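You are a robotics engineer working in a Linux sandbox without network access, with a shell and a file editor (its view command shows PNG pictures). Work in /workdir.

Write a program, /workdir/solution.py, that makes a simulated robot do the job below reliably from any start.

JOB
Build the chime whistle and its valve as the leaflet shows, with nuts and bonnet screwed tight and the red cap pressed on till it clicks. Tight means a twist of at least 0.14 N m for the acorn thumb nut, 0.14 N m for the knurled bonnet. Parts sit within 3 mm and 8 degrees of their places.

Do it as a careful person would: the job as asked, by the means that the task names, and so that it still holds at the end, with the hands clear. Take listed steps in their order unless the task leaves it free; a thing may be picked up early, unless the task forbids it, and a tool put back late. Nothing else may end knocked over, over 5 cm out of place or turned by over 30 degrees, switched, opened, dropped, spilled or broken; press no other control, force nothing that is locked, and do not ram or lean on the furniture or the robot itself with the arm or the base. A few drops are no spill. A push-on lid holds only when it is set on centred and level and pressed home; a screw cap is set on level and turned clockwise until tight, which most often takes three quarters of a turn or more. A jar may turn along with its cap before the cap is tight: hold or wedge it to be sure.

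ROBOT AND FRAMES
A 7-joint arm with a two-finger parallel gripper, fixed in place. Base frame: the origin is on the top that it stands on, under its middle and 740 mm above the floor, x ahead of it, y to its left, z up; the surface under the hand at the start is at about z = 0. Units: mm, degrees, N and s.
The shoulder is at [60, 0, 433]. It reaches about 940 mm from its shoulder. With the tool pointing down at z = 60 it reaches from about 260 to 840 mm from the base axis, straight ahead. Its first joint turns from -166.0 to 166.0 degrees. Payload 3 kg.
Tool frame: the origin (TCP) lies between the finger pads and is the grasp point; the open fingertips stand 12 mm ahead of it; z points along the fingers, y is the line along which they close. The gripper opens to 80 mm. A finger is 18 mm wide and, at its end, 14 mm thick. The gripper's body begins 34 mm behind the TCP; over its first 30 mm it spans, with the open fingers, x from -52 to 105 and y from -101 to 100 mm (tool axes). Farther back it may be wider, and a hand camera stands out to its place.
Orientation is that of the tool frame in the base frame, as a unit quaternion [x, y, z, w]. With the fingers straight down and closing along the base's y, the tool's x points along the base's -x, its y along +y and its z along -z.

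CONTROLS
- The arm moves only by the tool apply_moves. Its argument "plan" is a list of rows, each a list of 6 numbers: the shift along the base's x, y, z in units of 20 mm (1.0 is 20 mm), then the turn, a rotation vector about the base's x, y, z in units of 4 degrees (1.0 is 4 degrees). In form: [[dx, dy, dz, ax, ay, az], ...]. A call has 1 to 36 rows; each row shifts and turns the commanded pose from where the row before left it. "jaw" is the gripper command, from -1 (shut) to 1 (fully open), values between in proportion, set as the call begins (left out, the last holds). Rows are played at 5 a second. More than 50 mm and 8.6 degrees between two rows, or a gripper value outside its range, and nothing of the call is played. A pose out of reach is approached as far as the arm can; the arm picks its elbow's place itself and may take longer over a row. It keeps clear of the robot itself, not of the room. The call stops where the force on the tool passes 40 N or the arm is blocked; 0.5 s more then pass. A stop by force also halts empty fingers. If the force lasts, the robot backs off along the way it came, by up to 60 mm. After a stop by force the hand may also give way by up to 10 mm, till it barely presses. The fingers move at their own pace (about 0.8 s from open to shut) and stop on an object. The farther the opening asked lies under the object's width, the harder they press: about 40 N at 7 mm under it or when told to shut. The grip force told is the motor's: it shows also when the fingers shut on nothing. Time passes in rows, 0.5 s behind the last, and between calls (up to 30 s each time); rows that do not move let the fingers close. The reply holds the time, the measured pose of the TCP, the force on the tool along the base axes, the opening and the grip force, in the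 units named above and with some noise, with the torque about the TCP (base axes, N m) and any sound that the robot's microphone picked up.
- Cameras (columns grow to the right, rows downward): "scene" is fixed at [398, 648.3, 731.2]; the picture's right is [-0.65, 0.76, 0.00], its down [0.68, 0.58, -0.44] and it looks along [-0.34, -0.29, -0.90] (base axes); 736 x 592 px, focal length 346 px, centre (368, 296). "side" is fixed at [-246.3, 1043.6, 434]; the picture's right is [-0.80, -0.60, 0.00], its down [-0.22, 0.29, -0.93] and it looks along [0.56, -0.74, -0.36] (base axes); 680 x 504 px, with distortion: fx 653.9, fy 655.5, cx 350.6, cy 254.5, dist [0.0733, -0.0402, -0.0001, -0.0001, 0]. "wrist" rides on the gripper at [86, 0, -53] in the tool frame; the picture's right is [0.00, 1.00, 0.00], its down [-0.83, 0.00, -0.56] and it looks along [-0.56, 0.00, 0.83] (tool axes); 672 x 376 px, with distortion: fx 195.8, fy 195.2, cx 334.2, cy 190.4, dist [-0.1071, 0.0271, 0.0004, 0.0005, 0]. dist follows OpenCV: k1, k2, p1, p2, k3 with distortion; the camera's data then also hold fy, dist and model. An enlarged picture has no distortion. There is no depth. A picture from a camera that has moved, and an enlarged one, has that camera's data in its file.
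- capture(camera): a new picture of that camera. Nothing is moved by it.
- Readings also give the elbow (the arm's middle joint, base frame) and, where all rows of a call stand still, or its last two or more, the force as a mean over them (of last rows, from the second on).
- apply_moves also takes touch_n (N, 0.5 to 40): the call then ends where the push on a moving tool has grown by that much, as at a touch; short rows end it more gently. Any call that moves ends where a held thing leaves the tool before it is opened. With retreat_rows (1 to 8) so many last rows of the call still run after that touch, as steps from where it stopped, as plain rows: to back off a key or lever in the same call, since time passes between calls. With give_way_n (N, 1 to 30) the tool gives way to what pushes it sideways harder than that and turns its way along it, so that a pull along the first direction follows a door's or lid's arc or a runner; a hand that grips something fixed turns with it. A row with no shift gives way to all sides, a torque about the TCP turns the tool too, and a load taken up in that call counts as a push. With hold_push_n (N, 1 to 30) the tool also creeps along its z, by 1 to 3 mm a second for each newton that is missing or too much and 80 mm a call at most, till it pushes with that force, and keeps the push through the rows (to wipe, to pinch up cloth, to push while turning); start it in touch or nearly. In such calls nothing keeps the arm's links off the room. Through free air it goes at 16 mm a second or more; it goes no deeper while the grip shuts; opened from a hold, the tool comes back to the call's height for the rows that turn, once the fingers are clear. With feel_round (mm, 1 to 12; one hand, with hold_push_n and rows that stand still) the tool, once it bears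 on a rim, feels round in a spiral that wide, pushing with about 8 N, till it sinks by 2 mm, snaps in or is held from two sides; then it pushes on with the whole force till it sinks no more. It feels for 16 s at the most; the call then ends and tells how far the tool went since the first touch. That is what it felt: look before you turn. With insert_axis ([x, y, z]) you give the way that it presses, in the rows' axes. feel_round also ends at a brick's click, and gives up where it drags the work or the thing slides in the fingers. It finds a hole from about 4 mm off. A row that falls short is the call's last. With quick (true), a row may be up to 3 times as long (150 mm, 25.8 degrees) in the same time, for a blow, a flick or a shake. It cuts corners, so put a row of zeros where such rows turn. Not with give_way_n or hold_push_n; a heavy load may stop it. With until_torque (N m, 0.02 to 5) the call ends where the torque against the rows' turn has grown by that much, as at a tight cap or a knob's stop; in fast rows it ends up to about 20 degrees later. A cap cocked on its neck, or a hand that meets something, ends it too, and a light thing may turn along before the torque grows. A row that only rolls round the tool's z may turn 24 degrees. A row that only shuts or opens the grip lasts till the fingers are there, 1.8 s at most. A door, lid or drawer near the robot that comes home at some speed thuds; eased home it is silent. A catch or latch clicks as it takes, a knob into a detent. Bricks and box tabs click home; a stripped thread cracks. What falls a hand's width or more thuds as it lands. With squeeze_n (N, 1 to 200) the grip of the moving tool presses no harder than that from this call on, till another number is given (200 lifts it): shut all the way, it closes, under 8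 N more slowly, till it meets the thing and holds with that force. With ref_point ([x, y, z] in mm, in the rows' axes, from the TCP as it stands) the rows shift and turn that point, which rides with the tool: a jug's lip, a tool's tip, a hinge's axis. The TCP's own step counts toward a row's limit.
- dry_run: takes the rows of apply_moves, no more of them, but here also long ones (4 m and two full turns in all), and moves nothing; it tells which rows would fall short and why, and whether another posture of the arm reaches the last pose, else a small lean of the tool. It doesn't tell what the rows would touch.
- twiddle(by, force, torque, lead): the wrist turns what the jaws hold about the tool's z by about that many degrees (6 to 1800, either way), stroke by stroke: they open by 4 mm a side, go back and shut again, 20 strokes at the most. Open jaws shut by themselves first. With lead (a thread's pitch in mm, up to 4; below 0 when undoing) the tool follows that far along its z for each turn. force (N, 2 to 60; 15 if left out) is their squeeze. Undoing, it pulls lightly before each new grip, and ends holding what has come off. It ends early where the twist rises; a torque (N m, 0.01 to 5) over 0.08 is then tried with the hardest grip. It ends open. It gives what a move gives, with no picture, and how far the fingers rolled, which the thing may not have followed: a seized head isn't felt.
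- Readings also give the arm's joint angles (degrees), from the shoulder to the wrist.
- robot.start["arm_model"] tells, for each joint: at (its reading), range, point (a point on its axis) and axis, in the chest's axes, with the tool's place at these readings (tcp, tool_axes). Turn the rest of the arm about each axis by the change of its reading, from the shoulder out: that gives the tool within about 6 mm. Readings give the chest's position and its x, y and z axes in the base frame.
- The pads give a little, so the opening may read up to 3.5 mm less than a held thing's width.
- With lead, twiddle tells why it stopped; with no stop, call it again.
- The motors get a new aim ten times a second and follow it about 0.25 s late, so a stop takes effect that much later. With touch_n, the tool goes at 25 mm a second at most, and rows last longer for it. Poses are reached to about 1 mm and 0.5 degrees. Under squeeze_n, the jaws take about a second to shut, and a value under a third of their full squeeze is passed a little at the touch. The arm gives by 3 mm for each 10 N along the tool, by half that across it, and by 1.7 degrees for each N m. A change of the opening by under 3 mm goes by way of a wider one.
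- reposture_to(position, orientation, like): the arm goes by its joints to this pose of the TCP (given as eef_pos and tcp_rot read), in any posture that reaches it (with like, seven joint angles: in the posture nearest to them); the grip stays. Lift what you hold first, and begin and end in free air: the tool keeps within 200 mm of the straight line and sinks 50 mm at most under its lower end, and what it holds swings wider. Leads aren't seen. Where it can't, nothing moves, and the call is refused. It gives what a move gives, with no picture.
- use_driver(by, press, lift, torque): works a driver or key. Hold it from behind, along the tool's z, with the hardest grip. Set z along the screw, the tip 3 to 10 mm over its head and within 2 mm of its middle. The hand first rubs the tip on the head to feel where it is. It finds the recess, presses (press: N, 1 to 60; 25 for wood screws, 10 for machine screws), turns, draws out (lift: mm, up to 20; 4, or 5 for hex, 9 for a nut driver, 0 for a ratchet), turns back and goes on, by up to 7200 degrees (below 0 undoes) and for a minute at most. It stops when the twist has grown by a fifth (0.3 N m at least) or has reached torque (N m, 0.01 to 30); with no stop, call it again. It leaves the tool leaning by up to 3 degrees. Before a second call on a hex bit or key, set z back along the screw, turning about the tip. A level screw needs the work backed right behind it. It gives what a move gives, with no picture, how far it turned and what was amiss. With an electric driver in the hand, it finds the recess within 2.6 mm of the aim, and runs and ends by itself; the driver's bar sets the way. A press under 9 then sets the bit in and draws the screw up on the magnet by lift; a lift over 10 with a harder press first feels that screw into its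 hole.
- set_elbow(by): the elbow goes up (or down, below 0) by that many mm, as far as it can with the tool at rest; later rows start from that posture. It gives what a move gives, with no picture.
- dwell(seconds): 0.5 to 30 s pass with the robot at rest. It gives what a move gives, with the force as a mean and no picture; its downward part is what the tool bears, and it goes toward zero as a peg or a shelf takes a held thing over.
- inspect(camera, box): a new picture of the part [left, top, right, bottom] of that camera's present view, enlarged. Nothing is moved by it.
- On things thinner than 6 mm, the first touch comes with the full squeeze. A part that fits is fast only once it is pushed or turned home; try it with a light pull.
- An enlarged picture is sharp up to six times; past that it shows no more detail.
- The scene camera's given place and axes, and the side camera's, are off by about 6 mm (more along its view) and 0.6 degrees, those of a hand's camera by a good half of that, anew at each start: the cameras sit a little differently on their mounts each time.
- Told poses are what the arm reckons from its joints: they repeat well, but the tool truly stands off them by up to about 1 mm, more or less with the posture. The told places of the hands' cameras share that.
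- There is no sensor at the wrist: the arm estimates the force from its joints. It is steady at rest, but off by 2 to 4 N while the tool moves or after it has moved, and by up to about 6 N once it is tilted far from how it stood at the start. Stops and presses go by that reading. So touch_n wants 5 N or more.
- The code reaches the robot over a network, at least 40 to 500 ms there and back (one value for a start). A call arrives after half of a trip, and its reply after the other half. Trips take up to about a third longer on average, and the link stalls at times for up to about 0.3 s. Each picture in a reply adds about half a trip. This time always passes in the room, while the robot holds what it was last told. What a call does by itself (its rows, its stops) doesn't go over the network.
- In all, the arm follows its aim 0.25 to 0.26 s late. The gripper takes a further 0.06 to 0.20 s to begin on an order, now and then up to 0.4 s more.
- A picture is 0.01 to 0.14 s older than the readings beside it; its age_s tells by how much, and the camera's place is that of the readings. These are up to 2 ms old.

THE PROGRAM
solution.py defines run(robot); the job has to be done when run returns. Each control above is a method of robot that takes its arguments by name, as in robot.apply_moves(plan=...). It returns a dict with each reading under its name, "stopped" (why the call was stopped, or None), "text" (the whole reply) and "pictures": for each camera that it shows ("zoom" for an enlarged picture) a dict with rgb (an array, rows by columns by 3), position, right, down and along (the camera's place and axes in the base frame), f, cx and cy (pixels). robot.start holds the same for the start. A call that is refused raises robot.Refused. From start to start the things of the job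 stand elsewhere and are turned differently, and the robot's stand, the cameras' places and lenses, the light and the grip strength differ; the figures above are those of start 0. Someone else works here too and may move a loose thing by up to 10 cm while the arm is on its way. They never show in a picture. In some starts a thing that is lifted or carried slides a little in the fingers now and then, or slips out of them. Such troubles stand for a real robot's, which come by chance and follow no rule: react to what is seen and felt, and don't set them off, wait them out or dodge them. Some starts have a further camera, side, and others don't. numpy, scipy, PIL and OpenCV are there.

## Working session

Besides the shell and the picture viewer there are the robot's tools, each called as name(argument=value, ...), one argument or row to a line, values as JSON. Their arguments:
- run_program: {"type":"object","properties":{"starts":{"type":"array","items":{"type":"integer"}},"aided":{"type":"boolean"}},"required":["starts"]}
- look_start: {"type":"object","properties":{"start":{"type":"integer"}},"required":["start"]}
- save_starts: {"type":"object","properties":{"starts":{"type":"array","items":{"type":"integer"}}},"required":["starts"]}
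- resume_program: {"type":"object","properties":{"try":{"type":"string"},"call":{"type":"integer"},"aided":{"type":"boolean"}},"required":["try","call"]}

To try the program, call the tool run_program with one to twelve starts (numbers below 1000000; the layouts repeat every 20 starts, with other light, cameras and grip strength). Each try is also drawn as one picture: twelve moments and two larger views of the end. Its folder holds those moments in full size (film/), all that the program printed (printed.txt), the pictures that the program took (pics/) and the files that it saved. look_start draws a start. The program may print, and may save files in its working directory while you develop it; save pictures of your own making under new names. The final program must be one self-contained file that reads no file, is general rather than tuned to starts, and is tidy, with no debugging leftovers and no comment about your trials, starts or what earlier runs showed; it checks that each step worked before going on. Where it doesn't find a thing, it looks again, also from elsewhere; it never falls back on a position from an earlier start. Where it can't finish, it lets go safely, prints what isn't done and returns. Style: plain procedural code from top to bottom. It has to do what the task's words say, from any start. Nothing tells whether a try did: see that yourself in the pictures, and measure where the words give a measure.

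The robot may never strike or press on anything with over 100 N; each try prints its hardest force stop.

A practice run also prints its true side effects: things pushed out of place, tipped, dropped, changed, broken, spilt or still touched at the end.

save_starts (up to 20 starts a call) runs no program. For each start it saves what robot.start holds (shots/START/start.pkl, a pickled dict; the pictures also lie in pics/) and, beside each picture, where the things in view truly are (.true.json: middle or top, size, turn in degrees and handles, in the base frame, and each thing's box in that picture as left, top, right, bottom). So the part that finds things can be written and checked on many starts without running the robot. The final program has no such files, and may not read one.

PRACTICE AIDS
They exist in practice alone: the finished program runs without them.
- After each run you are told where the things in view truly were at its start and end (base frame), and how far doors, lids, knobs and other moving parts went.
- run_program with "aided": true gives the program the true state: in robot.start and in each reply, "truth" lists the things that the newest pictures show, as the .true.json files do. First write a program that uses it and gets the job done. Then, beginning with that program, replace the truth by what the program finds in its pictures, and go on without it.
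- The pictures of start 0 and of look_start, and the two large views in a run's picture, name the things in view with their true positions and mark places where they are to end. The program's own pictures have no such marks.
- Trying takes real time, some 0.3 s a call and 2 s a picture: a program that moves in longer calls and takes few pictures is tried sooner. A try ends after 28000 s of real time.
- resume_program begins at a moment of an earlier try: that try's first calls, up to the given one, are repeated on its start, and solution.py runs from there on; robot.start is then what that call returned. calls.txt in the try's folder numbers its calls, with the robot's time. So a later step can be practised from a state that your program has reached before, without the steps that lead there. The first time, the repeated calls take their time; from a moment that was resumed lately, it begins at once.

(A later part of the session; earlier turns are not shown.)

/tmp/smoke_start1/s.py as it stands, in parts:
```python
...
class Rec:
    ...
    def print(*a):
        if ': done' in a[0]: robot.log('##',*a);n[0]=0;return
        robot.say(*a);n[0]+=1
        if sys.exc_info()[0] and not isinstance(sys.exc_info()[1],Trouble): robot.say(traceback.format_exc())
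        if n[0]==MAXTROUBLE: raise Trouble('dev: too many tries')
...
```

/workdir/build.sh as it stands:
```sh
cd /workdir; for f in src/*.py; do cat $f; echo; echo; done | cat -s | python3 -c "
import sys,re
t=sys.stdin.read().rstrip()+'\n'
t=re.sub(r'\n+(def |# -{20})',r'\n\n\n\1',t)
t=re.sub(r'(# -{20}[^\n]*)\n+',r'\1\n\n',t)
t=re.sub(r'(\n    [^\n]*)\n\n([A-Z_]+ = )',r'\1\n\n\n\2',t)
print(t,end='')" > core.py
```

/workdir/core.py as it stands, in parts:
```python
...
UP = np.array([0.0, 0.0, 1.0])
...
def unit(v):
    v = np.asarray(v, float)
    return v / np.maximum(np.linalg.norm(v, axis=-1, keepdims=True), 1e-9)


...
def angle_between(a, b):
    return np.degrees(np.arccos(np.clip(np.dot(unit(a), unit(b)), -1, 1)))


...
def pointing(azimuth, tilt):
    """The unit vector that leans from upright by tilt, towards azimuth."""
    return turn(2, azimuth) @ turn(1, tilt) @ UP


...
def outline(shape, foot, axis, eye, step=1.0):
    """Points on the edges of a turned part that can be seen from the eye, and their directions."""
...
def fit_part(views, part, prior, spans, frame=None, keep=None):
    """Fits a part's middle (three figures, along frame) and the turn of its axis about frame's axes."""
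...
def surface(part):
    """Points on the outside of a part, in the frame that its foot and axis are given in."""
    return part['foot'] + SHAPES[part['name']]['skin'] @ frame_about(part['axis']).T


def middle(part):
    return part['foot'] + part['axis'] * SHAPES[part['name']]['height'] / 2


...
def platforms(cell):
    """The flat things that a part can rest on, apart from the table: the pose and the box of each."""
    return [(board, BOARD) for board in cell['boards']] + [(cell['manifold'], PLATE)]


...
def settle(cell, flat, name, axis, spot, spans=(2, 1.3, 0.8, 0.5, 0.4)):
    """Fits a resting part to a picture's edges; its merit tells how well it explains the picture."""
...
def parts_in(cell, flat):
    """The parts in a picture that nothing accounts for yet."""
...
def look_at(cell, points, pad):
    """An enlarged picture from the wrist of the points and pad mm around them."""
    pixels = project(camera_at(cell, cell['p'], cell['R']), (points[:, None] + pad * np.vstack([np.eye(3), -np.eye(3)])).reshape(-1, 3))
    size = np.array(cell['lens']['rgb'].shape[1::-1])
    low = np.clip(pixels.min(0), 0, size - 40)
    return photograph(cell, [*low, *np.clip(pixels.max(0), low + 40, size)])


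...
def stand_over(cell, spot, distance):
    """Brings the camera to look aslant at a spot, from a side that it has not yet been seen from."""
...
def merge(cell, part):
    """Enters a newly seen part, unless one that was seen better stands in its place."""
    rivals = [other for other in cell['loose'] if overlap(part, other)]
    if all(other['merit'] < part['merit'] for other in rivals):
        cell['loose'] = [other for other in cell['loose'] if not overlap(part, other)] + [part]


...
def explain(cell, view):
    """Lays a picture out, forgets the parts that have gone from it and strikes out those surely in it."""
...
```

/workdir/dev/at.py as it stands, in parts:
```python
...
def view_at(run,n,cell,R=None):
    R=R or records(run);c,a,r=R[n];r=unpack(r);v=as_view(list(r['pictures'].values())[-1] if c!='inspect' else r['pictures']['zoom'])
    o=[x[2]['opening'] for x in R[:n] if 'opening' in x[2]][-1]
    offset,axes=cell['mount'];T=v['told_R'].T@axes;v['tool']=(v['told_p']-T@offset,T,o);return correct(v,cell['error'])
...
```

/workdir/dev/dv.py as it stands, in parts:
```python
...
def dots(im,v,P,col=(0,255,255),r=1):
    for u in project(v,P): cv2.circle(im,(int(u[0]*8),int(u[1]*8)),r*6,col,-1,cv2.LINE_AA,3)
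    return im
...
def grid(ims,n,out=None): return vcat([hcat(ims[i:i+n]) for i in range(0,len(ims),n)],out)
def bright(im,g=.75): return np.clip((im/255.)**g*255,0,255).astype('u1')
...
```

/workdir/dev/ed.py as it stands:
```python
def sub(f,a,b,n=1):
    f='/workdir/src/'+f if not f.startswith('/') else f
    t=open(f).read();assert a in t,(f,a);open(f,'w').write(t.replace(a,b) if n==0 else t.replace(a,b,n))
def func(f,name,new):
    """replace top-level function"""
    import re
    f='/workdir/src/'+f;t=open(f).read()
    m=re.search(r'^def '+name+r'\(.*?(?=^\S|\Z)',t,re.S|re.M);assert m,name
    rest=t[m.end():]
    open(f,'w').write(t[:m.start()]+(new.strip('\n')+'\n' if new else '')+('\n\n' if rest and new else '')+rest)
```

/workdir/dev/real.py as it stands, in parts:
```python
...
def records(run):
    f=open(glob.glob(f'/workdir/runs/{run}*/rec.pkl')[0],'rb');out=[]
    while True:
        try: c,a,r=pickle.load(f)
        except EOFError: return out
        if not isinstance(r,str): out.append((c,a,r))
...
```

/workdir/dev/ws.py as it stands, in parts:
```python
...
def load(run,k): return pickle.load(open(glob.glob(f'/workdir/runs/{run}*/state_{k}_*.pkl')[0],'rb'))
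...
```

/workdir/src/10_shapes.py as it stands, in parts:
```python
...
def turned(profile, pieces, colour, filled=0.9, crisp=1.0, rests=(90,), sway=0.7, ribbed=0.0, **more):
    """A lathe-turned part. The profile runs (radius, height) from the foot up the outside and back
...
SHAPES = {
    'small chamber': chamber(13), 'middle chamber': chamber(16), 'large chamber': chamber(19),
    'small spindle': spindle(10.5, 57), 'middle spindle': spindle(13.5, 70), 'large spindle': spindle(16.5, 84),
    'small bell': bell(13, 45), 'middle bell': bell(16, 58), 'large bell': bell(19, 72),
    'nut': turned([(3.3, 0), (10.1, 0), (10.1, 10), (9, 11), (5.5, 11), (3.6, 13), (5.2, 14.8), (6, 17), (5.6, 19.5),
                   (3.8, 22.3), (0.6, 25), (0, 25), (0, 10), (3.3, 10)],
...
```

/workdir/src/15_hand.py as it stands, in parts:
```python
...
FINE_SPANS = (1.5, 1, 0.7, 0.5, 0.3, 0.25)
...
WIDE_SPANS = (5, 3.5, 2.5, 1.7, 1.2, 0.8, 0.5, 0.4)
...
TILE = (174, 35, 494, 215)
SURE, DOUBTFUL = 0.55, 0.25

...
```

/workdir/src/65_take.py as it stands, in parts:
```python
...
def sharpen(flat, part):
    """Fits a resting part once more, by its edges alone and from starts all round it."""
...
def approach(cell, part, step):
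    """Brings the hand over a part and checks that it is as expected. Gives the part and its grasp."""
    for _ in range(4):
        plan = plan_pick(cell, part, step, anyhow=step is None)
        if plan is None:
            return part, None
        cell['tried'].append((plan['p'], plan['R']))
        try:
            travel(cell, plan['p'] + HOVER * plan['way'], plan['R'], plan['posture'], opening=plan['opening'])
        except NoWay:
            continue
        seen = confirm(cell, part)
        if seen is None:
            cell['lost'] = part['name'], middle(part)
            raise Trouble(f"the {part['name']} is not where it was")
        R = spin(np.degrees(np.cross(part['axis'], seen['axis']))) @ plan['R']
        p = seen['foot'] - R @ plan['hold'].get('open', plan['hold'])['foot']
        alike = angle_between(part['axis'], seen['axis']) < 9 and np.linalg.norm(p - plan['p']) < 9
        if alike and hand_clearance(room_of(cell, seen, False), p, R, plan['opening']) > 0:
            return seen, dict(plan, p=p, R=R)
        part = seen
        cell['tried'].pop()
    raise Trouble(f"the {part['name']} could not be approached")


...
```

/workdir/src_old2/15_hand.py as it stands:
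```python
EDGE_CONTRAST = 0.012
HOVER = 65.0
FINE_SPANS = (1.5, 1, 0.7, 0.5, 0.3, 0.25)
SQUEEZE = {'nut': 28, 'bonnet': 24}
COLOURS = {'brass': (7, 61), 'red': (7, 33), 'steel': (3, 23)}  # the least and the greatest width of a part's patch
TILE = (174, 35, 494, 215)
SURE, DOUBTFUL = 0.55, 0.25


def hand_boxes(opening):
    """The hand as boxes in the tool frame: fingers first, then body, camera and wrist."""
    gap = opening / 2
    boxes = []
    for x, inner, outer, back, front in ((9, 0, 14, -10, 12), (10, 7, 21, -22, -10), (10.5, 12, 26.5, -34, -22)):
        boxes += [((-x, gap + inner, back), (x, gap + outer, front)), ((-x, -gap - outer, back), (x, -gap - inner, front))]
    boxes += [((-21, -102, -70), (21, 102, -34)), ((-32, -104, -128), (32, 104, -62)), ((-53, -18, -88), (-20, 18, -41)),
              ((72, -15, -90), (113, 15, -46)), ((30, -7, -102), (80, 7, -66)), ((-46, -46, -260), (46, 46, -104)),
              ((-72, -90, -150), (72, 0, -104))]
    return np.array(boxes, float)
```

```bash
cd /workdir; cat > /tmp/t.py <<'E'
from at import *
import collections
D=collections.defaultdict(list)
for f in sorted(glob.glob('/tmp/confs_*.pkl')):
    for n,keep,s,T in pickle.load(open(f,'rb')):
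        if s is None or ('239' in f and 640<n<790): continue
        k=SHAPES[s['name']]['kind'];e=min([np.linalg.norm(np.array(t['centre'])-middle(s)) for t in T],default=-1)
        D[k,'up' if s['axis'][2]>.99 else 'ly'].append((round(float(s['merit']),2),round(float(e),1)))
for k in sorted(D): print(k,sorted(D[k]))
E
dev/py /tmp/t.py
```

```text
('bell', 'ly') [(0.61, 0.5), (0.63, -1.0), (0.65, 1.0), (0.69, 1.0), (0.71, 0.3), (0.77, 0.3)]
('bell', 'up') [(0.62, -1.0), (0.64, 1.9), (0.65, -1.0), (0.65, 0.9), (0.67, 1.6), (0.67, 1.9), (0.68, 1.0), (0.7, 0.4), (0.7, 0.4), (0.7, 1.0), (0.71, -1.0), (0.71, 0.7), (0.72, 0.7), (0.72, 0.9), (0.72, 1.3), (0.73, 0.7), (0.73, 0.8), (0.73, 1.4), (0.74, 0.6), (0.74, 0.7), (0.74, 0.9), (0.75, 0.6), (0.75, 0.8), (0.75, 0.9), (0.75, 1.2), (0.76, 0.5), (0.76, 1.2), (0.77, 0.4), (0.8, 1.2), (0.82, 1.0)]
('bonnet', 'ly') [(0.72, 1.0)]
('bonnet', 'up') [(0.81, 0.8), (0.87, 1.1), (0.87, 1.1), (0.88, 0.7), (0.88, 0.8)]
('cap', 'ly') [(0.51, -1.0)]
('cap', 'up') [(0.74, -1.0), (0.75, -1.0), (0.76, -1.0), (0.79, -1.0), (0.79, -1.0), (0.8, -1.0), (0.81, -1.0)]
('chamber', 'ly') [(0.67, 1.3), (0.73, 0.9)]
('chamber', 'up') [(0.71, 0.7), (0.71, 1.1), (0.72, 0.6), (0.73, 0.5), (0.73, 0.7), (0.73, 1.1), (0.74, 0.7), (0.74, 1.7), (0.75, 1.1), (0.76, 1.3), (0.78, 1.2), (0.79, 0.7), (0.79, 0.9), (0.8, 0.5), (0.8, 0.6), (0.81, 1.4), (0.81, 1.7), (0.82, 1.2), (0.83, 0.6), (0.83, 0.6), (0.83, 0.7), (0.83, 1.1), (0.84, 0.6), (0.84, 1.5)]
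('nut', 'ly') [(0.51, 0.6), (0.58, 12.1), (0.67, 2.2), (0.69, 0.7), (0.71, 0.3), (0.71, 1.2), (0.72, 1.5), (0.75, 0.5), (0.75, 1.7), (0.76, 1.2), (0.79, 0.7)]
('nut', 'up') [(0.55, 6.6), (0.56, 7.1), (0.6, 1.6), (0.72, 0.7), (0.72, 0.9), (0.72, 1.0), (0.72, 1.0), (0.73, 0.5), (0.73, 1.1), (0.74, 0.9), (0.75, 0.8), (0.76, 0.7), (0.76, 0.8), (0.76, 0.9), (0.76, 1.0), (0.76, 1.3), (0.76, 1.4), (0.76, 1.7), (0.77, 0.6), (0.77, 0.9), (0.77, 1.0), (0.77, 1.1), (0.78, 0.8)]
('plunger', 'up') [(0.79, 0.9), (0.8, 0.1), (0.8, 0.6), (0.82, 1.2), (0.82, 1.5), (0.86, 0.8)]
('spindle', 'ly') [(0.55, 2.6), (0.59, 2.7), (0.64, 0.2), (0.65, 1.2), (0.7, 0.9), (0.71, 0.6), (0.71, 0.8), (0.72, 0.4), (0.72, 2.0)]
('spindle', 'up') [(0.64, 0.5), (0.7, 0.9), (0.7, 1.4), (0.7, 1.6), (0.71, 1.0), (0.71, 1.1), (0.72, 0.6), (0.74, 0.2), (0.74, 1.1), (0.75, 0.8), (0.75, 1.1), (0.75, 1.2), (0.76, 0.2), (0.76, 0.3), (0.76, 0.4), (0.76, 0.8), (0.78, 0.8), (0.8, 0.3), (0.8, 0.6), (0.81, 1.1), (0.83, 0.8), (0.87, 1.3)]
('spring', 'ly') [(0.67, 1.0), (0.67, 2.6), (0.68, 0.9), (0.69, 0.3), (0.71, 1.0), (0.75, 1.1), (0.84, 1.5)]
('spring', 'up') [(0.7, 0.8), (0.84, 0.4), (0.97, 0.9), (1.01, 0.3), (1.02, 0.7), (1.05, 0.6), (1.05, 1.0)]
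```

```bash
cd /workdir; cat > /tmp/e.py <<'E'
from ed import *
func('65_take.py','confirm','''
def reconcile(part):
    """Fits a part in whatever pose to its pictures from several sides, since it may lean on something."""
    half = SHAPES[part['name']]['height'] / 2
    axes = [part['axis']] + [axis for tilt in (25, 65, 115, 155) for axis in pointing(np.arange(0, 360, 60), tilt)]
    starts = [dict(part, axis=axis, foot=middle(part) - half * axis) for axis in axes]
    fits = [fit_part(part['views'], start, [4, 4, 4, 20, 20, 20], WIDE_SPANS) for start in starts]
    free, support = max(fits, key=lambda fit: fit[1])
    if support > max(SURE, fit_part(part['views'], part, [2, 2, 0.5, 1, 1, 5], WIDE_SPANS[2:])[1] + 0.08) and surface(free)[:, 2].min() > -2:
        part.update(free, merit=support, leaning=True)


def confirm(cell, part):
    """Looks closely at a loose part. Gives it as it is seen now, or None if it is not there."""
    cell['loose'] = [other for other in cell['loose'] if other is not part]
    flat = explain(cell, look_at(cell, surface(part), 20))
    cell['looks'].append((middle(part), flat['view']['p']))
    if part.get('leaning'):
        expected, support = fit_part([flat['view']], part, [1, 1, 0.5, 2, 2, 2], FINE_SPANS)
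        expected.update(likeness=support + 0.2 * (support > SURE), seen=0)
    else:
        fits = [settle(cell, flat, part['name'], part['axis'], middle(part) * [1, 1, 0], spans) for spans in ((3, 2) + FINE_SPANS[:5], FINE_SPANS[1:5])]
        expected = max(fits, key=lambda fit: fit['likeness'])
    if expected['likeness'] > SURE + 0.15:
        found = [dict(expected, merit=expected['likeness'])]
    else:
        found = [new for new in parts_in(cell, flat) if new['seen'] > 0.6]
        found += [dict(expected, merit=expected['likeness'] - 0.05)] * (int(expected['likeness'] > SURE - 0.1 and expected['seen'] > 0.15))
    for new in found:
        merge(cell, new)
    same = [new for new in cell['loose'] if any(new is other for other in found) and new['name'] == part['name'] and new['merit'] > SURE - 0.15]
    seen = min(same, key=lambda new: np.linalg.norm(middle(new) - middle(part)), default=None)
    if seen is None or seen.get('leaning'):
        return seen
    flat['view']['screens'] = platforms(cell)
    if SHAPES[seen['name']]['colour'] == 'steel':
        seen.update(sharpen(flat, seen))
    seen['views'] = part.get('views', [])[-2:] * int(np.linalg.norm(middle(seen) - middle(part)) < 14) + [flat['view']]
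    if len(seen['views']) > 1 and (seen['merit'] < CLEAR or angle_between(part['axis'], seen['axis']) > 9):
        reconcile(seen)
    return seen
''')
sub('65_take.py',"""        seen = confirm(cell, part)
        if seen is None:
""","""        seen = confirm(cell, part)
        unclear = seen is not None and seen['merit'] < CLEAR and len(seen['views']) < 2 and stand_over(cell, middle(seen), 180)
        if unclear:
            seen = confirm(cell, seen)
        if seen is None:
""")
sub('65_take.py',"        if alike and hand_clearance","        if alike and not unclear and hand_clearance")
sub('65_take.py',"""Gives the part and its grasp.\"\"\"
    for _ in range(4):""","""Gives the part and its grasp.\"\"\"
    for _ in range(5):""")
sub('15_hand.py',"SURE, DOUBTFUL = 0.55, 0.25","CLEAR, SURE, DOUBTFUL = 0.61, 0.55, 0.25  # merits of a fit")
E
dev/py /tmp/e.py; sh build.sh; cat > dev/reconf.py <<'E'
"""reconf.py run from to: chains the recorded confirms through the present code"""
from at import *
run=sys.argv[1];a,b=int(sys.argv[2]),int(sys.argv[3]);R=records(run);prev=None;ims=[]
for n,keep,s,T in pickle.load(open(f'/tmp/confs_{run}.pkl','rb')):
    if not a<=n<=b: continue
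    c,part=pickle.loads(keep);k=[i for i,p in enumerate(c['loose']) if p is part][0]
    if prev is not None and prev['name']==part['name'] and np.linalg.norm(middle(prev)-middle(part))<15: part=c['loose'][k]=prev
    v=view_at(run,n,c,R);core.look_at=lambda *a:v;t=time.time();prev=s2=core.confirm(c,part);im=bright(v['rgb'])
    f=lambda p:p and (middle(p).round(1).tolist(),p['axis'].round(2).tolist(),round(float(p['merit']),2))
    print(n,part['name'],'old',f(s),'new',f(s2),s2 and (s2.get('leaning'),len(s2['views']),round(surface(s2)[:,2].min(),1)),[(t['centre'],t.get('tilt')) for t in T],round(time.time()-t,1))
    if s2: dots(im,v,outline(SHAPES[s2['name']],s2['foot'],s2['axis'],v['p'])[0][::2],(255,255,0))
    ims.append(txt(cv2.resize(im,None,fx=.6,fy=.6,interpolation=cv2.INTER_AREA),(n,)))
grid(ims[:15],5,'/tmp/a.png')
E
dev/py dev/reconf.py 028_start237 430 450; dev/py dev/reconf.py 028_start239 640 700
```

```text
437 nut old ([521.6, 34.4, 8.1], [-0.7, 0.56, -0.45], 0.58) new ([532.1, 26.8, 10.5], [0.83, -0.55, 0.03], 0.76) (None, 1, np.float64(0.0)) [([531.0, 27.0, 10.0], 90)] 1.5
442 nut old ([530.1, 27.9, 8.1], [0.73, -0.53, -0.44], 0.67) new ([531.4, 27.1, 10.0], [0.83, -0.56, -0.04], 0.75) (None, 2, np.float64(0.0)) [([531.0, 27.0, 10.0], 90)] 0.7
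447 nut old ([526.0, 30.5, 12.5], [0.0, -0.0, 1.0], 0.55) new ([532.1, 26.6, 10.5], [0.83, -0.55, 0.04], 0.71) (None, 3, np.float64(0.0)) [([531.0, 27.0, 10.0], 90)] 0.3
449 nut old ([525.4, 30.7, 12.5], [-0.0, -0.0, 1.0], 0.56) new ([532.1, 26.9, 10.6], [0.83, -0.55, 0.04], 0.72) (None, 3, np.float64(0.0)) [([531.0, 27.0, 10.0], 90)] 0.2
642 cap old ([348.4, 185.2, 11.8], [0.31, -0.94, 0.11], 0.68) new ([348.4, 185.2, 11.8], [0.31, -0.94, 0.11], 0.68) (None, 1, np.float64(0.0)) [] 0.7
646 cap old ([346.0, 187.3, 11.2], [-0.98, 0.2, 0.03], 0.47) new ([348.2, 186.2, 9.5], [0.22, -0.44, -0.87], 0.74) (True, 2, np.float64(-0.2)) [] 2.7
650 cap old ([348.2, 185.3, 17.5], [-0.0, 0.0, -1.0], 0.47) new ([348.2, 186.2, 9.4], [0.19, -0.45, -0.87], 0.88) (True, 2, np.float64(-0.2)) [] 0.1
654 cap old ([346.9, 185.8, 11.0], [-0.11, -0.99, -0.01], 0.58) new ([347.8, 186.0, 9.0], [0.22, -0.45, -0.87], 0.82) (True, 2, np.float64(-0.7)) [] 0.2
659 cap old ([346.9, 188.2, 11.1], [-0.74, 0.67, -0.03], 0.67) new ([348.2, 186.3, 9.3], [0.19, -0.44, -0.87], 0.68) (True, 3, np.float64(-0.3)) [] 2.8
663 cap old ([348.5, 189.3, 11.1], [0.41, 0.91, -0.02], 0.63) new ([348.2, 186.6, 9.5], [0.19, -0.48, -0.86], 0.8) (True, 3, np.float64(-0.4)) [] 0.1
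667 cap old ([348.8, 185.8, 11.1], [0.59, -0.81, -0.03], 0.69) new ([348.8, 185.8, 11.1], [0.59, -0.81, -0.03], 0.69) (None, 3, np.float64(0.0)) [] 2.9
671 cap old ([349.2, 187.2, 11.0], [0.97, -0.23, 0.0], 0.48) new ([349.2, 187.2, 11.0], [0.97, -0.23, 0.0], 0.48) (None, 3, np.float64(0.0)) [] 3.2
676 cap old ([347.5, 187.9, 11.9], [-0.09, 0.99, 0.13], 0.59) new ([348.5, 185.8, 9.5], [0.33, -0.64, -0.69], 0.59) (True, 3, np.float64(-1.6)) [] 3.3
680 cap old ([347.0, 190.0, 11.1], [-0.51, 0.86, -0.03], 0.52) new ([348.8, 185.6, 9.5], [0.3, -0.64, -0.71], 0.82) (True, 3, np.float64(-1.4)) [] 0.1
684 cap old ([346.7, 185.3, 11.7], [-0.42, -0.9, 0.1], 0.54) new ([348.5, 186.4, 9.1], [0.27, -0.43, -0.86], 0.66) (True, 3, np.float64(-0.7)) [] 3.4
688 cap old ([346.4, 188.9, 11.0], [-0.65, 0.76, 0.0], 0.56) new ([348.1, 186.2, 9.1], [0.25, -0.49, -0.84], 0.85) (True, 3, np.float64(-0.9)) [] 0.2
693 cap old ([347.3, 185.2, 11.2], [-0.27, -0.96, 0.03], 0.75) new ([348.5, 186.2, 9.2], [0.27, -0.45, -0.85], 0.93) (True, 3, np.float64(-0.7)) [] 0.1
697 cap old ([346.4, 188.5, 11.2], [-0.71, 0.7, 0.03], 0.54) new ([348.4, 185.9, 9.2], [0.27, -0.49, -0.83], 0.92) (True, 3, np.float64(-0.9)) [] 0.2
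```

View /tmp/a.png

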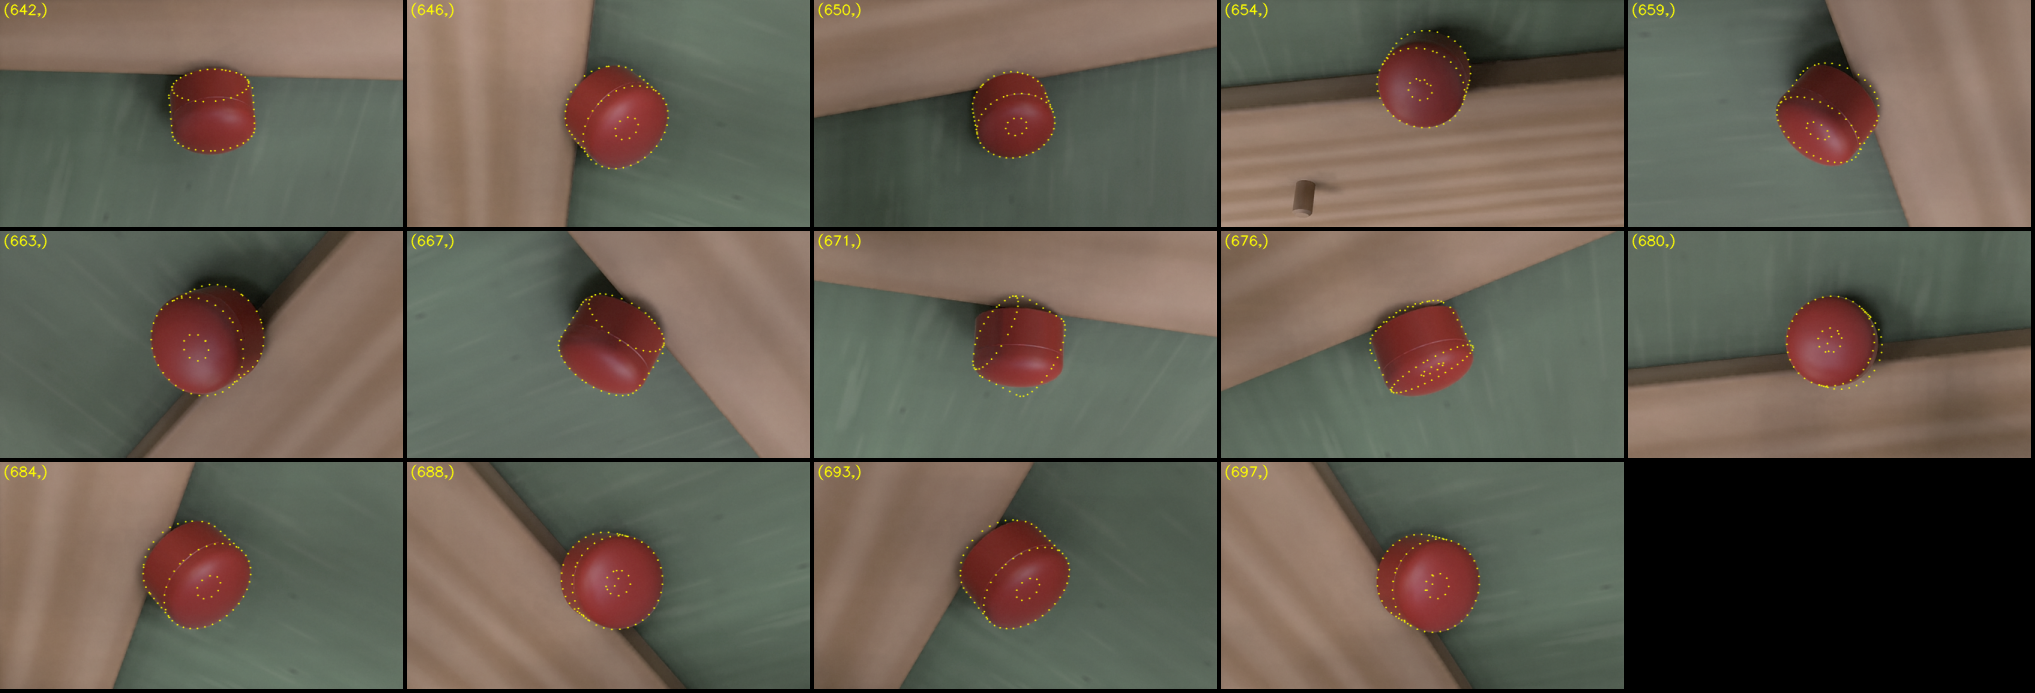

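```bash
cd /workdir; cat > /tmp/t.py <<'E'
from at import *
run='028_start239';R=records(run);V=[]
for n,keep,s,T in pickle.load(open(f'/tmp/confs_{run}.pkl','rb')):
    if 640<n<740:
        c,part=pickle.loads(keep);v=view_at(run,n,c,R);v['screens']=platforms(c);V.append(v)
V=V[::2]
ax=unit(np.array([-.22,.45,.87]));part=dict(name='cap',axis=ax,foot=np.array([348.2,186.2,9.5])-7.5*ax)
def mk(prof): core.SHAPES['cap']=turned(prof,[(0,20,12)],'red',kind='cap',grips=[(7,22)],sway=6)
old=[(3, 0), (11, 0), (11, 11), (10, 13), (7, 14.5), (0.1, 15), (0, 15), (0, 9), (3, 9)]
def ev(prof,show=None):
    mk(prof);p,s=fit_part(V,part,[3,3,3,10,10,10],(2,1.3,.8,.5,.4,.3))
    H=SHAPES['cap']['height'];q,s2=fit_part(V,dict(part,axis=-ax,foot=part['foot']+15*ax),[3,3,3,10,10,10],(2,1.3,.8,.5,.4,.3))
    if show: grid([dots(bright(v['rgb']),v,outline(SHAPES['cap'],p['foot'],p['axis'],v['p'])[0][::2],(255,255,0))[40:340,170:500] for v in V[:12]],6,'/tmp/a.png')
    return round(s,3),round(s2,3),p['axis'],round(surface(p)[:,2].min(),1)
print('old',ev(old))
best=[]
for r in (11,):
 for hc in (8,9,10,11):
  for H in (14,15,16):
   for e in (2,2.5):
    t=np.radians([0,18,36,54,72]);prof=[(3,0),(r,0)]+[(round(r*np.cos(a)**(2/e),1),round(hc+(H-hc)*np.sin(a)**(2/e),1)) for a in t]+[(0.1,H),(0,H),(0,9),(3,9)]
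    if prof[-5][1]>=H: continue
    o=ev(prof);best.append((o[0],prof));print(r,hc,H,e,o,flush=True)
best.sort(key=lambda b:-b[0]);print(best[0]);ev(best[0][1],1)
E
dev/py /tmp/t.py
```

```text
old (np.float64(0.478), np.float64(0.616), array([-0.26,  0.53,  0.81]), np.float64(-3.4))
11 8 14 2 (np.float64(0.475), np.float64(0.624), array([-0.22,  0.66,  0.72]), np.float64(-3.3))
11 8 14 2.5 (np.float64(0.48), np.float64(0.589), array([-0.21,  0.66,  0.72]), np.float64(-3.2))
11 8 15 2 (np.float64(0.485), np.float64(0.619), array([-0.2 ,  0.65,  0.73]), np.float64(-2.8))
11 8 15 2.5 (np.float64(0.475), np.float64(0.597), array([-0.21,  0.65,  0.73]), np.float64(-3.2))
11 8 16 2 (np.float64(0.473), np.float64(0.586), array([-0.21,  0.65,  0.73]), np.float64(-3.1))
11 8 16 2.5 (np.float64(0.479), np.float64(0.608), array([-0.2 ,  0.66,  0.73]), np.float64(-3.2))
11 9 14 2 (np.float64(0.489), np.float64(0.6), array([-0.21,  0.65,  0.73]), np.float64(-3.1))
11 9 14 2.5 (np.float64(0.491), np.float64(0.614), array([-0.21,  0.67,  0.71]), np.float64(-3.4))
11 9 15 2 (np.float64(0.492), np.float64(0.607), array([-0.2 ,  0.65,  0.73]), np.float64(-3.0))
11 9 15 2.5 (np.float64(0.482), np.float64(0.622), array([-0.22,  0.66,  0.72]), np.float64(-3.3))
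11 9 16 2 (np.float64(0.482), np.float64(0.612), array([-0.22,  0.66,  0.72]), np.float64(-3.2))
11 9 16 2.5 (np.float64(0.476), np.float64(0.618), array([-0.2 ,  0.66,  0.73]), np.float64(-3.1))
11 10 14 2 (np.float64(0.502), np.float64(0.614), array([-0.21,  0.66,  0.72]), np.float64(-3.2))
11 10 14 2.5 (np.float64(0.548), np.float64(0.618), array([-0.2 ,  0.59,  0.79]), np.float64(-2.4))
11 10 15 2 (np.float64(0.491), np.float64(0.619), array([-0.21,  0.65,  0.73]), np.float64(-3.1))
11 10 15 2.5 (np.float64(0.487), np.float64(0.612), array([-0.21,  0.65,  0.73]), np.float64(-3.0))
11 10 16 2 (np.float64(0.479), np.float64(0.616), array([-0.22,  0.65,  0.72]), np.float64(-3.3))
11 10 16 2.5 (np.float64(0.488), np.float64(0.602), array([-0.2 ,  0.66,  0.73]), np.float64(-3.1))
11 11 14 2 (np.float64(0.497), np.float64(0.619), array([-0.21,  0.67,  0.72]), np.float64(-3.4))
11 11 14 2.5 (np.float64(0.537), np.float64(0.605), array([-0.2 ,  0.57,  0.8 ]), np.float64(-2.7))
11 11 15 2 (np.float64(0.49), np.float64(0.613), array([-0.21,  0.65,  0.74]), np.float64(-3.1))
11 11 15 2.5 (np.float64(0.538), np.float64(0.596), array([-0.2 ,  0.57,  0.8 ]), np.float64(-3.0))
11 11 16 2 (np.float64(0.485), np.float64(0.601), array([-0.21,  0.65,  0.73]), np.float64(-3.1))
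11 11 16 2.5 (np.float64(0.543), np.float64(0.595), array([-0.2 ,  0.6 ,  0.77]), np.float64(-2.0))
(np.float64(0.548), [(3, 0), (11, 0), (np.float64(11.0), np.float64(10.0)), (np.float64(10.6), np.float64(11.6)), (np.float64(9.3), np.float64(12.6)), (np.float64(7.2), np.float64(13.4)), (np.float64(4.3), np.float64(13.8)), (0.1, 14), (0, 14), (0, 9), (3, 9)])
```

View /tmp/a.png

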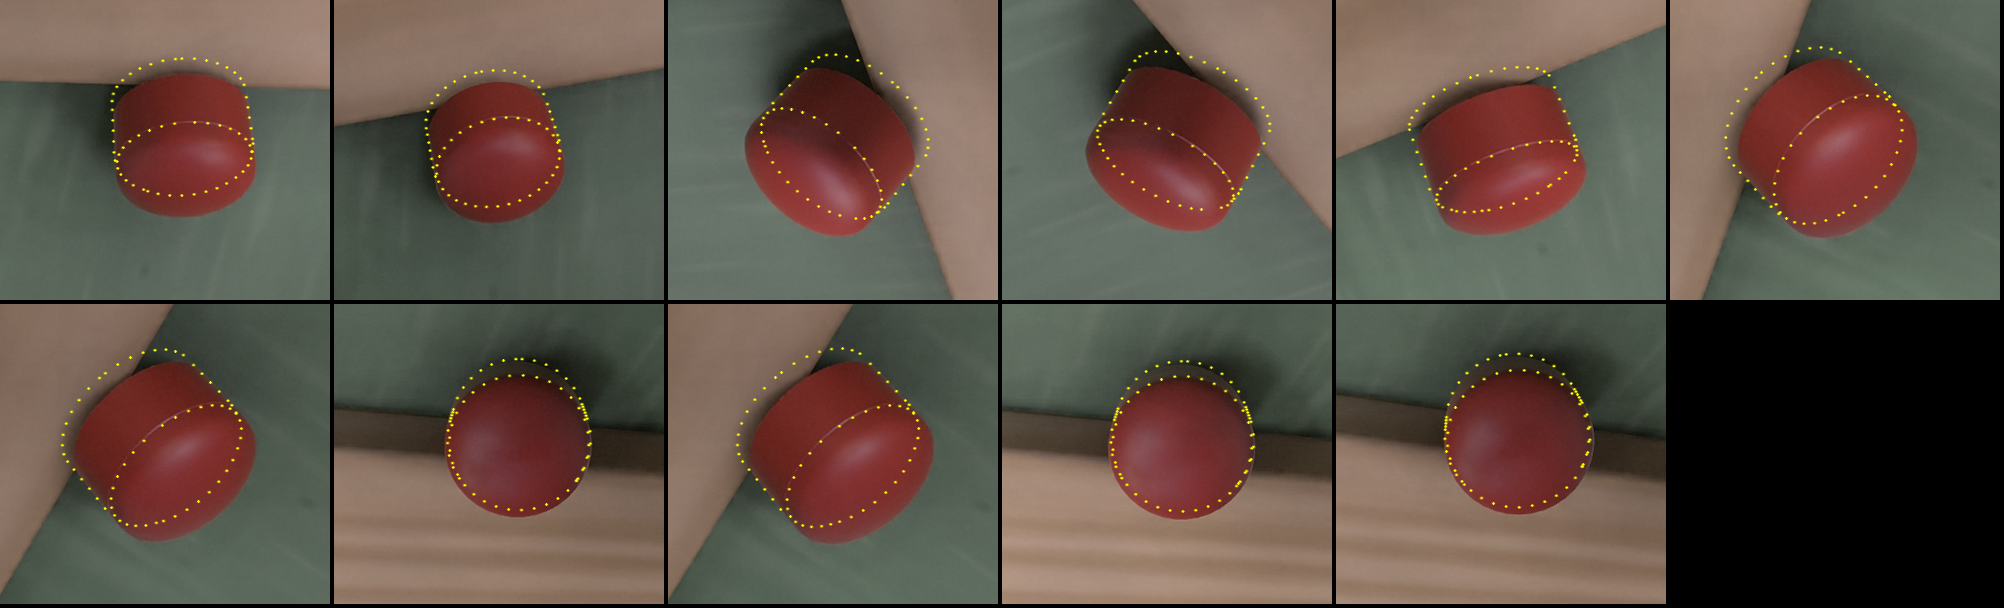

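```bash
cd /workdir; python3 - <<'E'
t=open('/tmp/t.py').read().split("print('old'")[0]
t+='''
def mk(prof,ring=None):
    core.SHAPES['cap']=S=turned(prof,[(0,20,12)],'red',kind='cap',grips=[(7,22)],sway=6)
    S['sharp'][2:-4]=False;S['sharp'][2]=RING
best=[]
for RING in (1,0):
 for hc in (7.5,8.5,9.5):
  for H in (14,15,16):
   for e in (2,2.4):
    t=np.radians([0,18,36,54,72]);r=11;prof=[(3,0),(r,0)]+[(round(r*np.cos(a)**(2/e),1),round(hc+(H-hc)*np.sin(a)**(2/e),1)) for a in t]+[(0.1,H),(0,H),(0,9),(3,9)]
    o=ev(prof);best.append((o[0],RING,prof));print(RING,hc,H,e,o,flush=True)
best.sort(key=lambda b:-b[0]);print(best[0]);RING=best[0][1];ev(best[0][2],1)
'''
open('/tmp/t.py','w').write(t)
E
dev/py /tmp/t.py | sed 's/np.float64//g'
```

```text
1 7.5 14 2 ((0.473), (0.565), array([-0.23,  0.37,  0.9 ]), (-2.2))
1 7.5 14 2.4 ((0.46), (0.548), array([-0.21,  0.38,  0.9 ]), (-2.3))
1 7.5 15 2 ((0.473), (0.56), array([-0.19,  0.38,  0.91]), (-2.2))
1 7.5 15 2.4 ((0.486), (0.547), array([-0.17,  0.33,  0.93]), (-1.7))
1 7.5 16 2 ((0.488), (0.543), array([-0.18,  0.32,  0.93]), (-1.5))
1 7.5 16 2.4 ((0.498), (0.551), array([-0.19,  0.31,  0.93]), (-1.5))
1 8.5 14 2 ((0.429), (0.597), array([-0.19,  0.49,  0.85]), (-2.1))
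1 8.5 14 2.4 ((0.428), (0.587), array([-0.18,  0.5 ,  0.85]), (-2.3))
1 8.5 15 2 ((0.432), (0.597), array([-0.18,  0.49,  0.85]), (-2.1))
1 8.5 15 2.4 ((0.428), (0.563), array([-0.18,  0.5 ,  0.85]), (-2.2))
1 8.5 16 2 ((0.448), (0.583), array([-0.18,  0.48,  0.86]), (-2.1))
1 8.5 16 2.4 ((0.436), (0.564), array([-0.19,  0.46,  0.87]), (-2.1))
1 9.5 14 2 ((0.525), (0.624), array([-0.22,  0.69,  0.69]), (-2.9))
1 9.5 14 2.4 ((0.519), (0.592), array([-0.2 ,  0.68,  0.7 ]), (-2.7))
1 9.5 15 2 ((0.517), (0.596), array([-0.21,  0.68,  0.71]), (-2.7))
1 9.5 15 2.4 ((0.52), (0.594), array([-0.2 ,  0.68,  0.71]), (-2.7))
1 9.5 16 2 ((0.523), (0.6), array([-0.2 ,  0.69,  0.7 ]), (-2.8))
1 9.5 16 2.4 ((0.516), (0.604), array([-0.21,  0.69,  0.69]), (-2.9))
0 7.5 14 2 ((0.463), (0.599), array([-0.22,  0.66,  0.72]), (-3.2))
0 7.5 14 2.4 ((0.464), (0.566), array([-0.21,  0.66,  0.73]), (-3.0))
0 7.5 15 2 ((0.476), (0.576), array([-0.2 ,  0.64,  0.74]), (-2.7))
0 7.5 15 2.4 ((0.466), (0.576), array([-0.22,  0.64,  0.73]), (-3.0))
0 7.5 16 2 ((0.47), (0.567), array([-0.22,  0.65,  0.73]), (-3.0))
0 7.5 16 2.4 ((0.467), (0.584), array([-0.24,  0.65,  0.72]), (-3.3))
0 8.5 14 2 ((0.476), (0.615), array([-0.22,  0.65,  0.73]), (-3.1))
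0 8.5 14 2.4 ((0.482), (0.592), array([-0.2 ,  0.66,  0.72]), (-3.1))
0 8.5 15 2 ((0.486), (0.601), array([-0.2 ,  0.65,  0.73]), (-2.9))
0 8.5 15 2.4 ((0.474), (0.598), array([-0.21,  0.66,  0.72]), (-3.3))
0 8.5 16 2 ((0.48), (0.595), array([-0.21,  0.65,  0.73]), (-3.1))
0 8.5 16 2.4 ((0.469), (0.609), array([-0.23,  0.66,  0.72]), (-3.4))
0 9.5 14 2 ((0.5), (0.604), array([-0.2 ,  0.66,  0.72]), (-3.2))
0 9.5 14 2.4 ((0.491), (0.617), array([-0.21,  0.67,  0.72]), (-3.3))
0 9.5 15 2 ((0.483), (0.618), array([-0.21,  0.66,  0.72]), (-3.2))
0 9.5 15 2.4 ((0.478), (0.618), array([-0.22,  0.65,  0.72]), (-3.2))
0 9.5 16 2 ((0.477), (0.619), array([-0.21,  0.65,  0.73]), (-3.2))
0 9.5 16 2.4 ((0.472), (0.618), array([-0.22,  0.66,  0.71]), (-3.4))
((0.525), 1, [(3, 0), (11, 0), ((11.0), (9.5)), ((10.5), (10.9)), ((8.9), (12.1)), ((6.5), (13.1)), ((3.4), (13.8)), (0.1, 14), (0, 14), (0, 9), (3, 9)])
```

View /tmp/a.png

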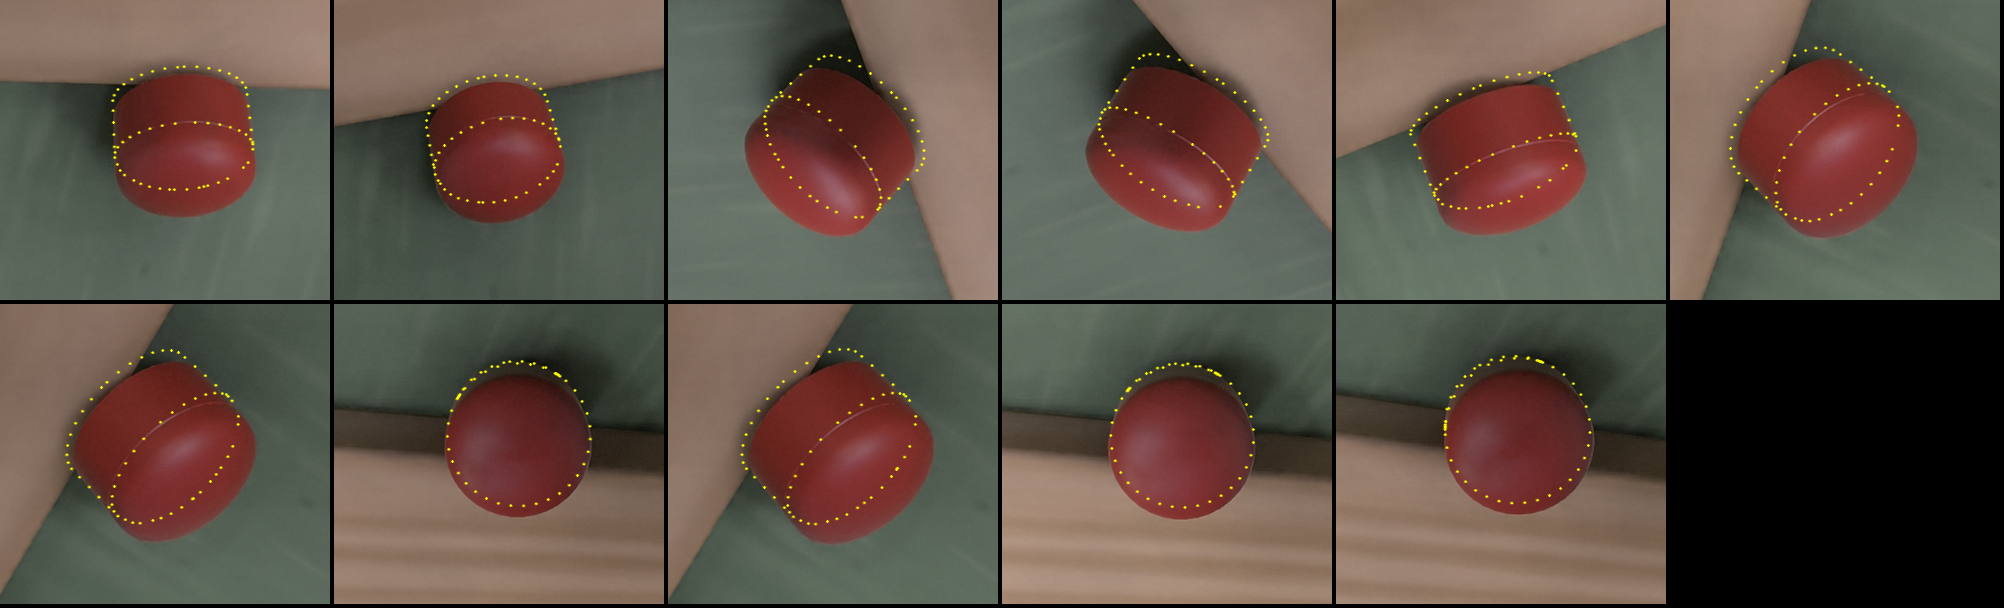

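```bash
cd /workdir; grep -h -A8 -i '"name": ".*cap' shots/*/pics/*.true.json | tr -d ' \n' | cut -c1-600; echo; python3 - <<'E'
t=open('/tmp/t.py').read()
t=t.replace("for RING in (1,0):","for RING in (1,):").replace("(7.5,8.5,9.5)","(8,9)").replace("(14,15,16)","(15,16,17,18)").replace("(2,2.4)","(2.4,3,4)").replace("[0,18,36,54,72]","[0,8,20,36,54,72]").replace("-7.5*ax","-7.5*ax+UP").replace("foot=part['foot']+15*ax","foot=part['foot']+H*ax")
t=t.replace("o=ev(prof)","prof=[q for i,q in enumerate(prof) if not 2<i<8 or q[1]<H];o=ev(prof)").replace("(2,1.3,.8,.5,.4,.3)","(4,3,2,1.3,.8,.5,.4,.3)")
open('/tmp/t.py','w').write(t)
E
dev/py /tmp/t.py | sed 's/np.float64//g'
```

```text
1 8 15 2.4 ((0.768), (0.597), array([-0.18,  0.56,  0.81]), (0.8))
1 8 15 3 ((0.828), (0.575), array([-0.19,  0.59,  0.78]), (0.1))
1 8 15 4 ((0.814), (0.562), array([-0.2 ,  0.63,  0.75]), (-0.6))
1 8 16 2.4 ((0.771), (0.568), array([-0.19,  0.6 ,  0.78]), (0.1))
1 8 16 3 ((0.803), (0.569), array([-0.19,  0.64,  0.75]), (-0.7))
1 8 16 4 ((0.713), (0.552), array([-0.2 ,  0.67,  0.72]), (-1.3))
1 8 17 2.4 ((0.72), (0.569), array([-0.2 ,  0.65,  0.74]), (-1.0))
1 8 17 3 ((0.703), (0.554), array([-0.19,  0.69,  0.7 ]), (-1.8))
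1 8 17 4 ((0.63), (0.549), array([-0.19,  0.73,  0.66]), (-2.4))
1 8 18 2.4 ((0.644), (0.57), array([-0.19,  0.71,  0.68]), (-2.1))
1 8 18 3 ((0.63), (0.578), array([-0.2 ,  0.75,  0.63]), (-2.6))
1 8 18 4 ((0.574), (0.57), array([-0.2 ,  0.78,  0.59]), (-3.0))
1 9 15 2.4 ((0.853), (0.652), array([-0.19,  0.54,  0.82]), (0.5))
1 9 15 3 ((0.868), (0.622), array([-0.19,  0.57,  0.8 ]), (0.0))
1 9 15 4 ((0.814), (0.632), array([-0.2 ,  0.6 ,  0.77]), (-0.6))
1 9 16 2.4 ((0.848), (0.551), array([-0.19,  0.57,  0.8 ]), (-0.0))
1 9 16 3 ((0.809), (0.576), array([-0.2 ,  0.61,  0.77]), (-0.7))
1 9 16 4 ((0.704), (0.591), array([-0.2 ,  0.64,  0.74]), (-1.3))
1 9 17 2.4 ((0.765), (0.556), array([-0.2 ,  0.6 ,  0.78]), (-0.4))
1 9 17 3 ((0.687), (0.537), array([-0.2 ,  0.65,  0.73]), (-1.4))
1 9 17 4 ((0.614), (0.572), array([-0.2 ,  0.69,  0.7 ]), (-2.2))
1 9 18 2.4 ((0.635), (0.567), array([-0.2 ,  0.67,  0.72]), (-1.8))
1 9 18 3 ((0.622), (0.552), array([-0.19,  0.71,  0.68]), (-2.6))
1 9 18 4 ((0.566), (0.544), array([-0.19,  0.73,  0.66]), (-3.0))
((0.868), 1, [(3, 0), (11, 0), ((11.0), (9.0)), ((10.9), (10.6)), ((10.6), (11.9)), ((9.6), (13.2)), ((7.7), (14.2)), ((5.0), (14.8)), (0.1, 15), (0, 15), (0, 9), (3, 9)])
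```

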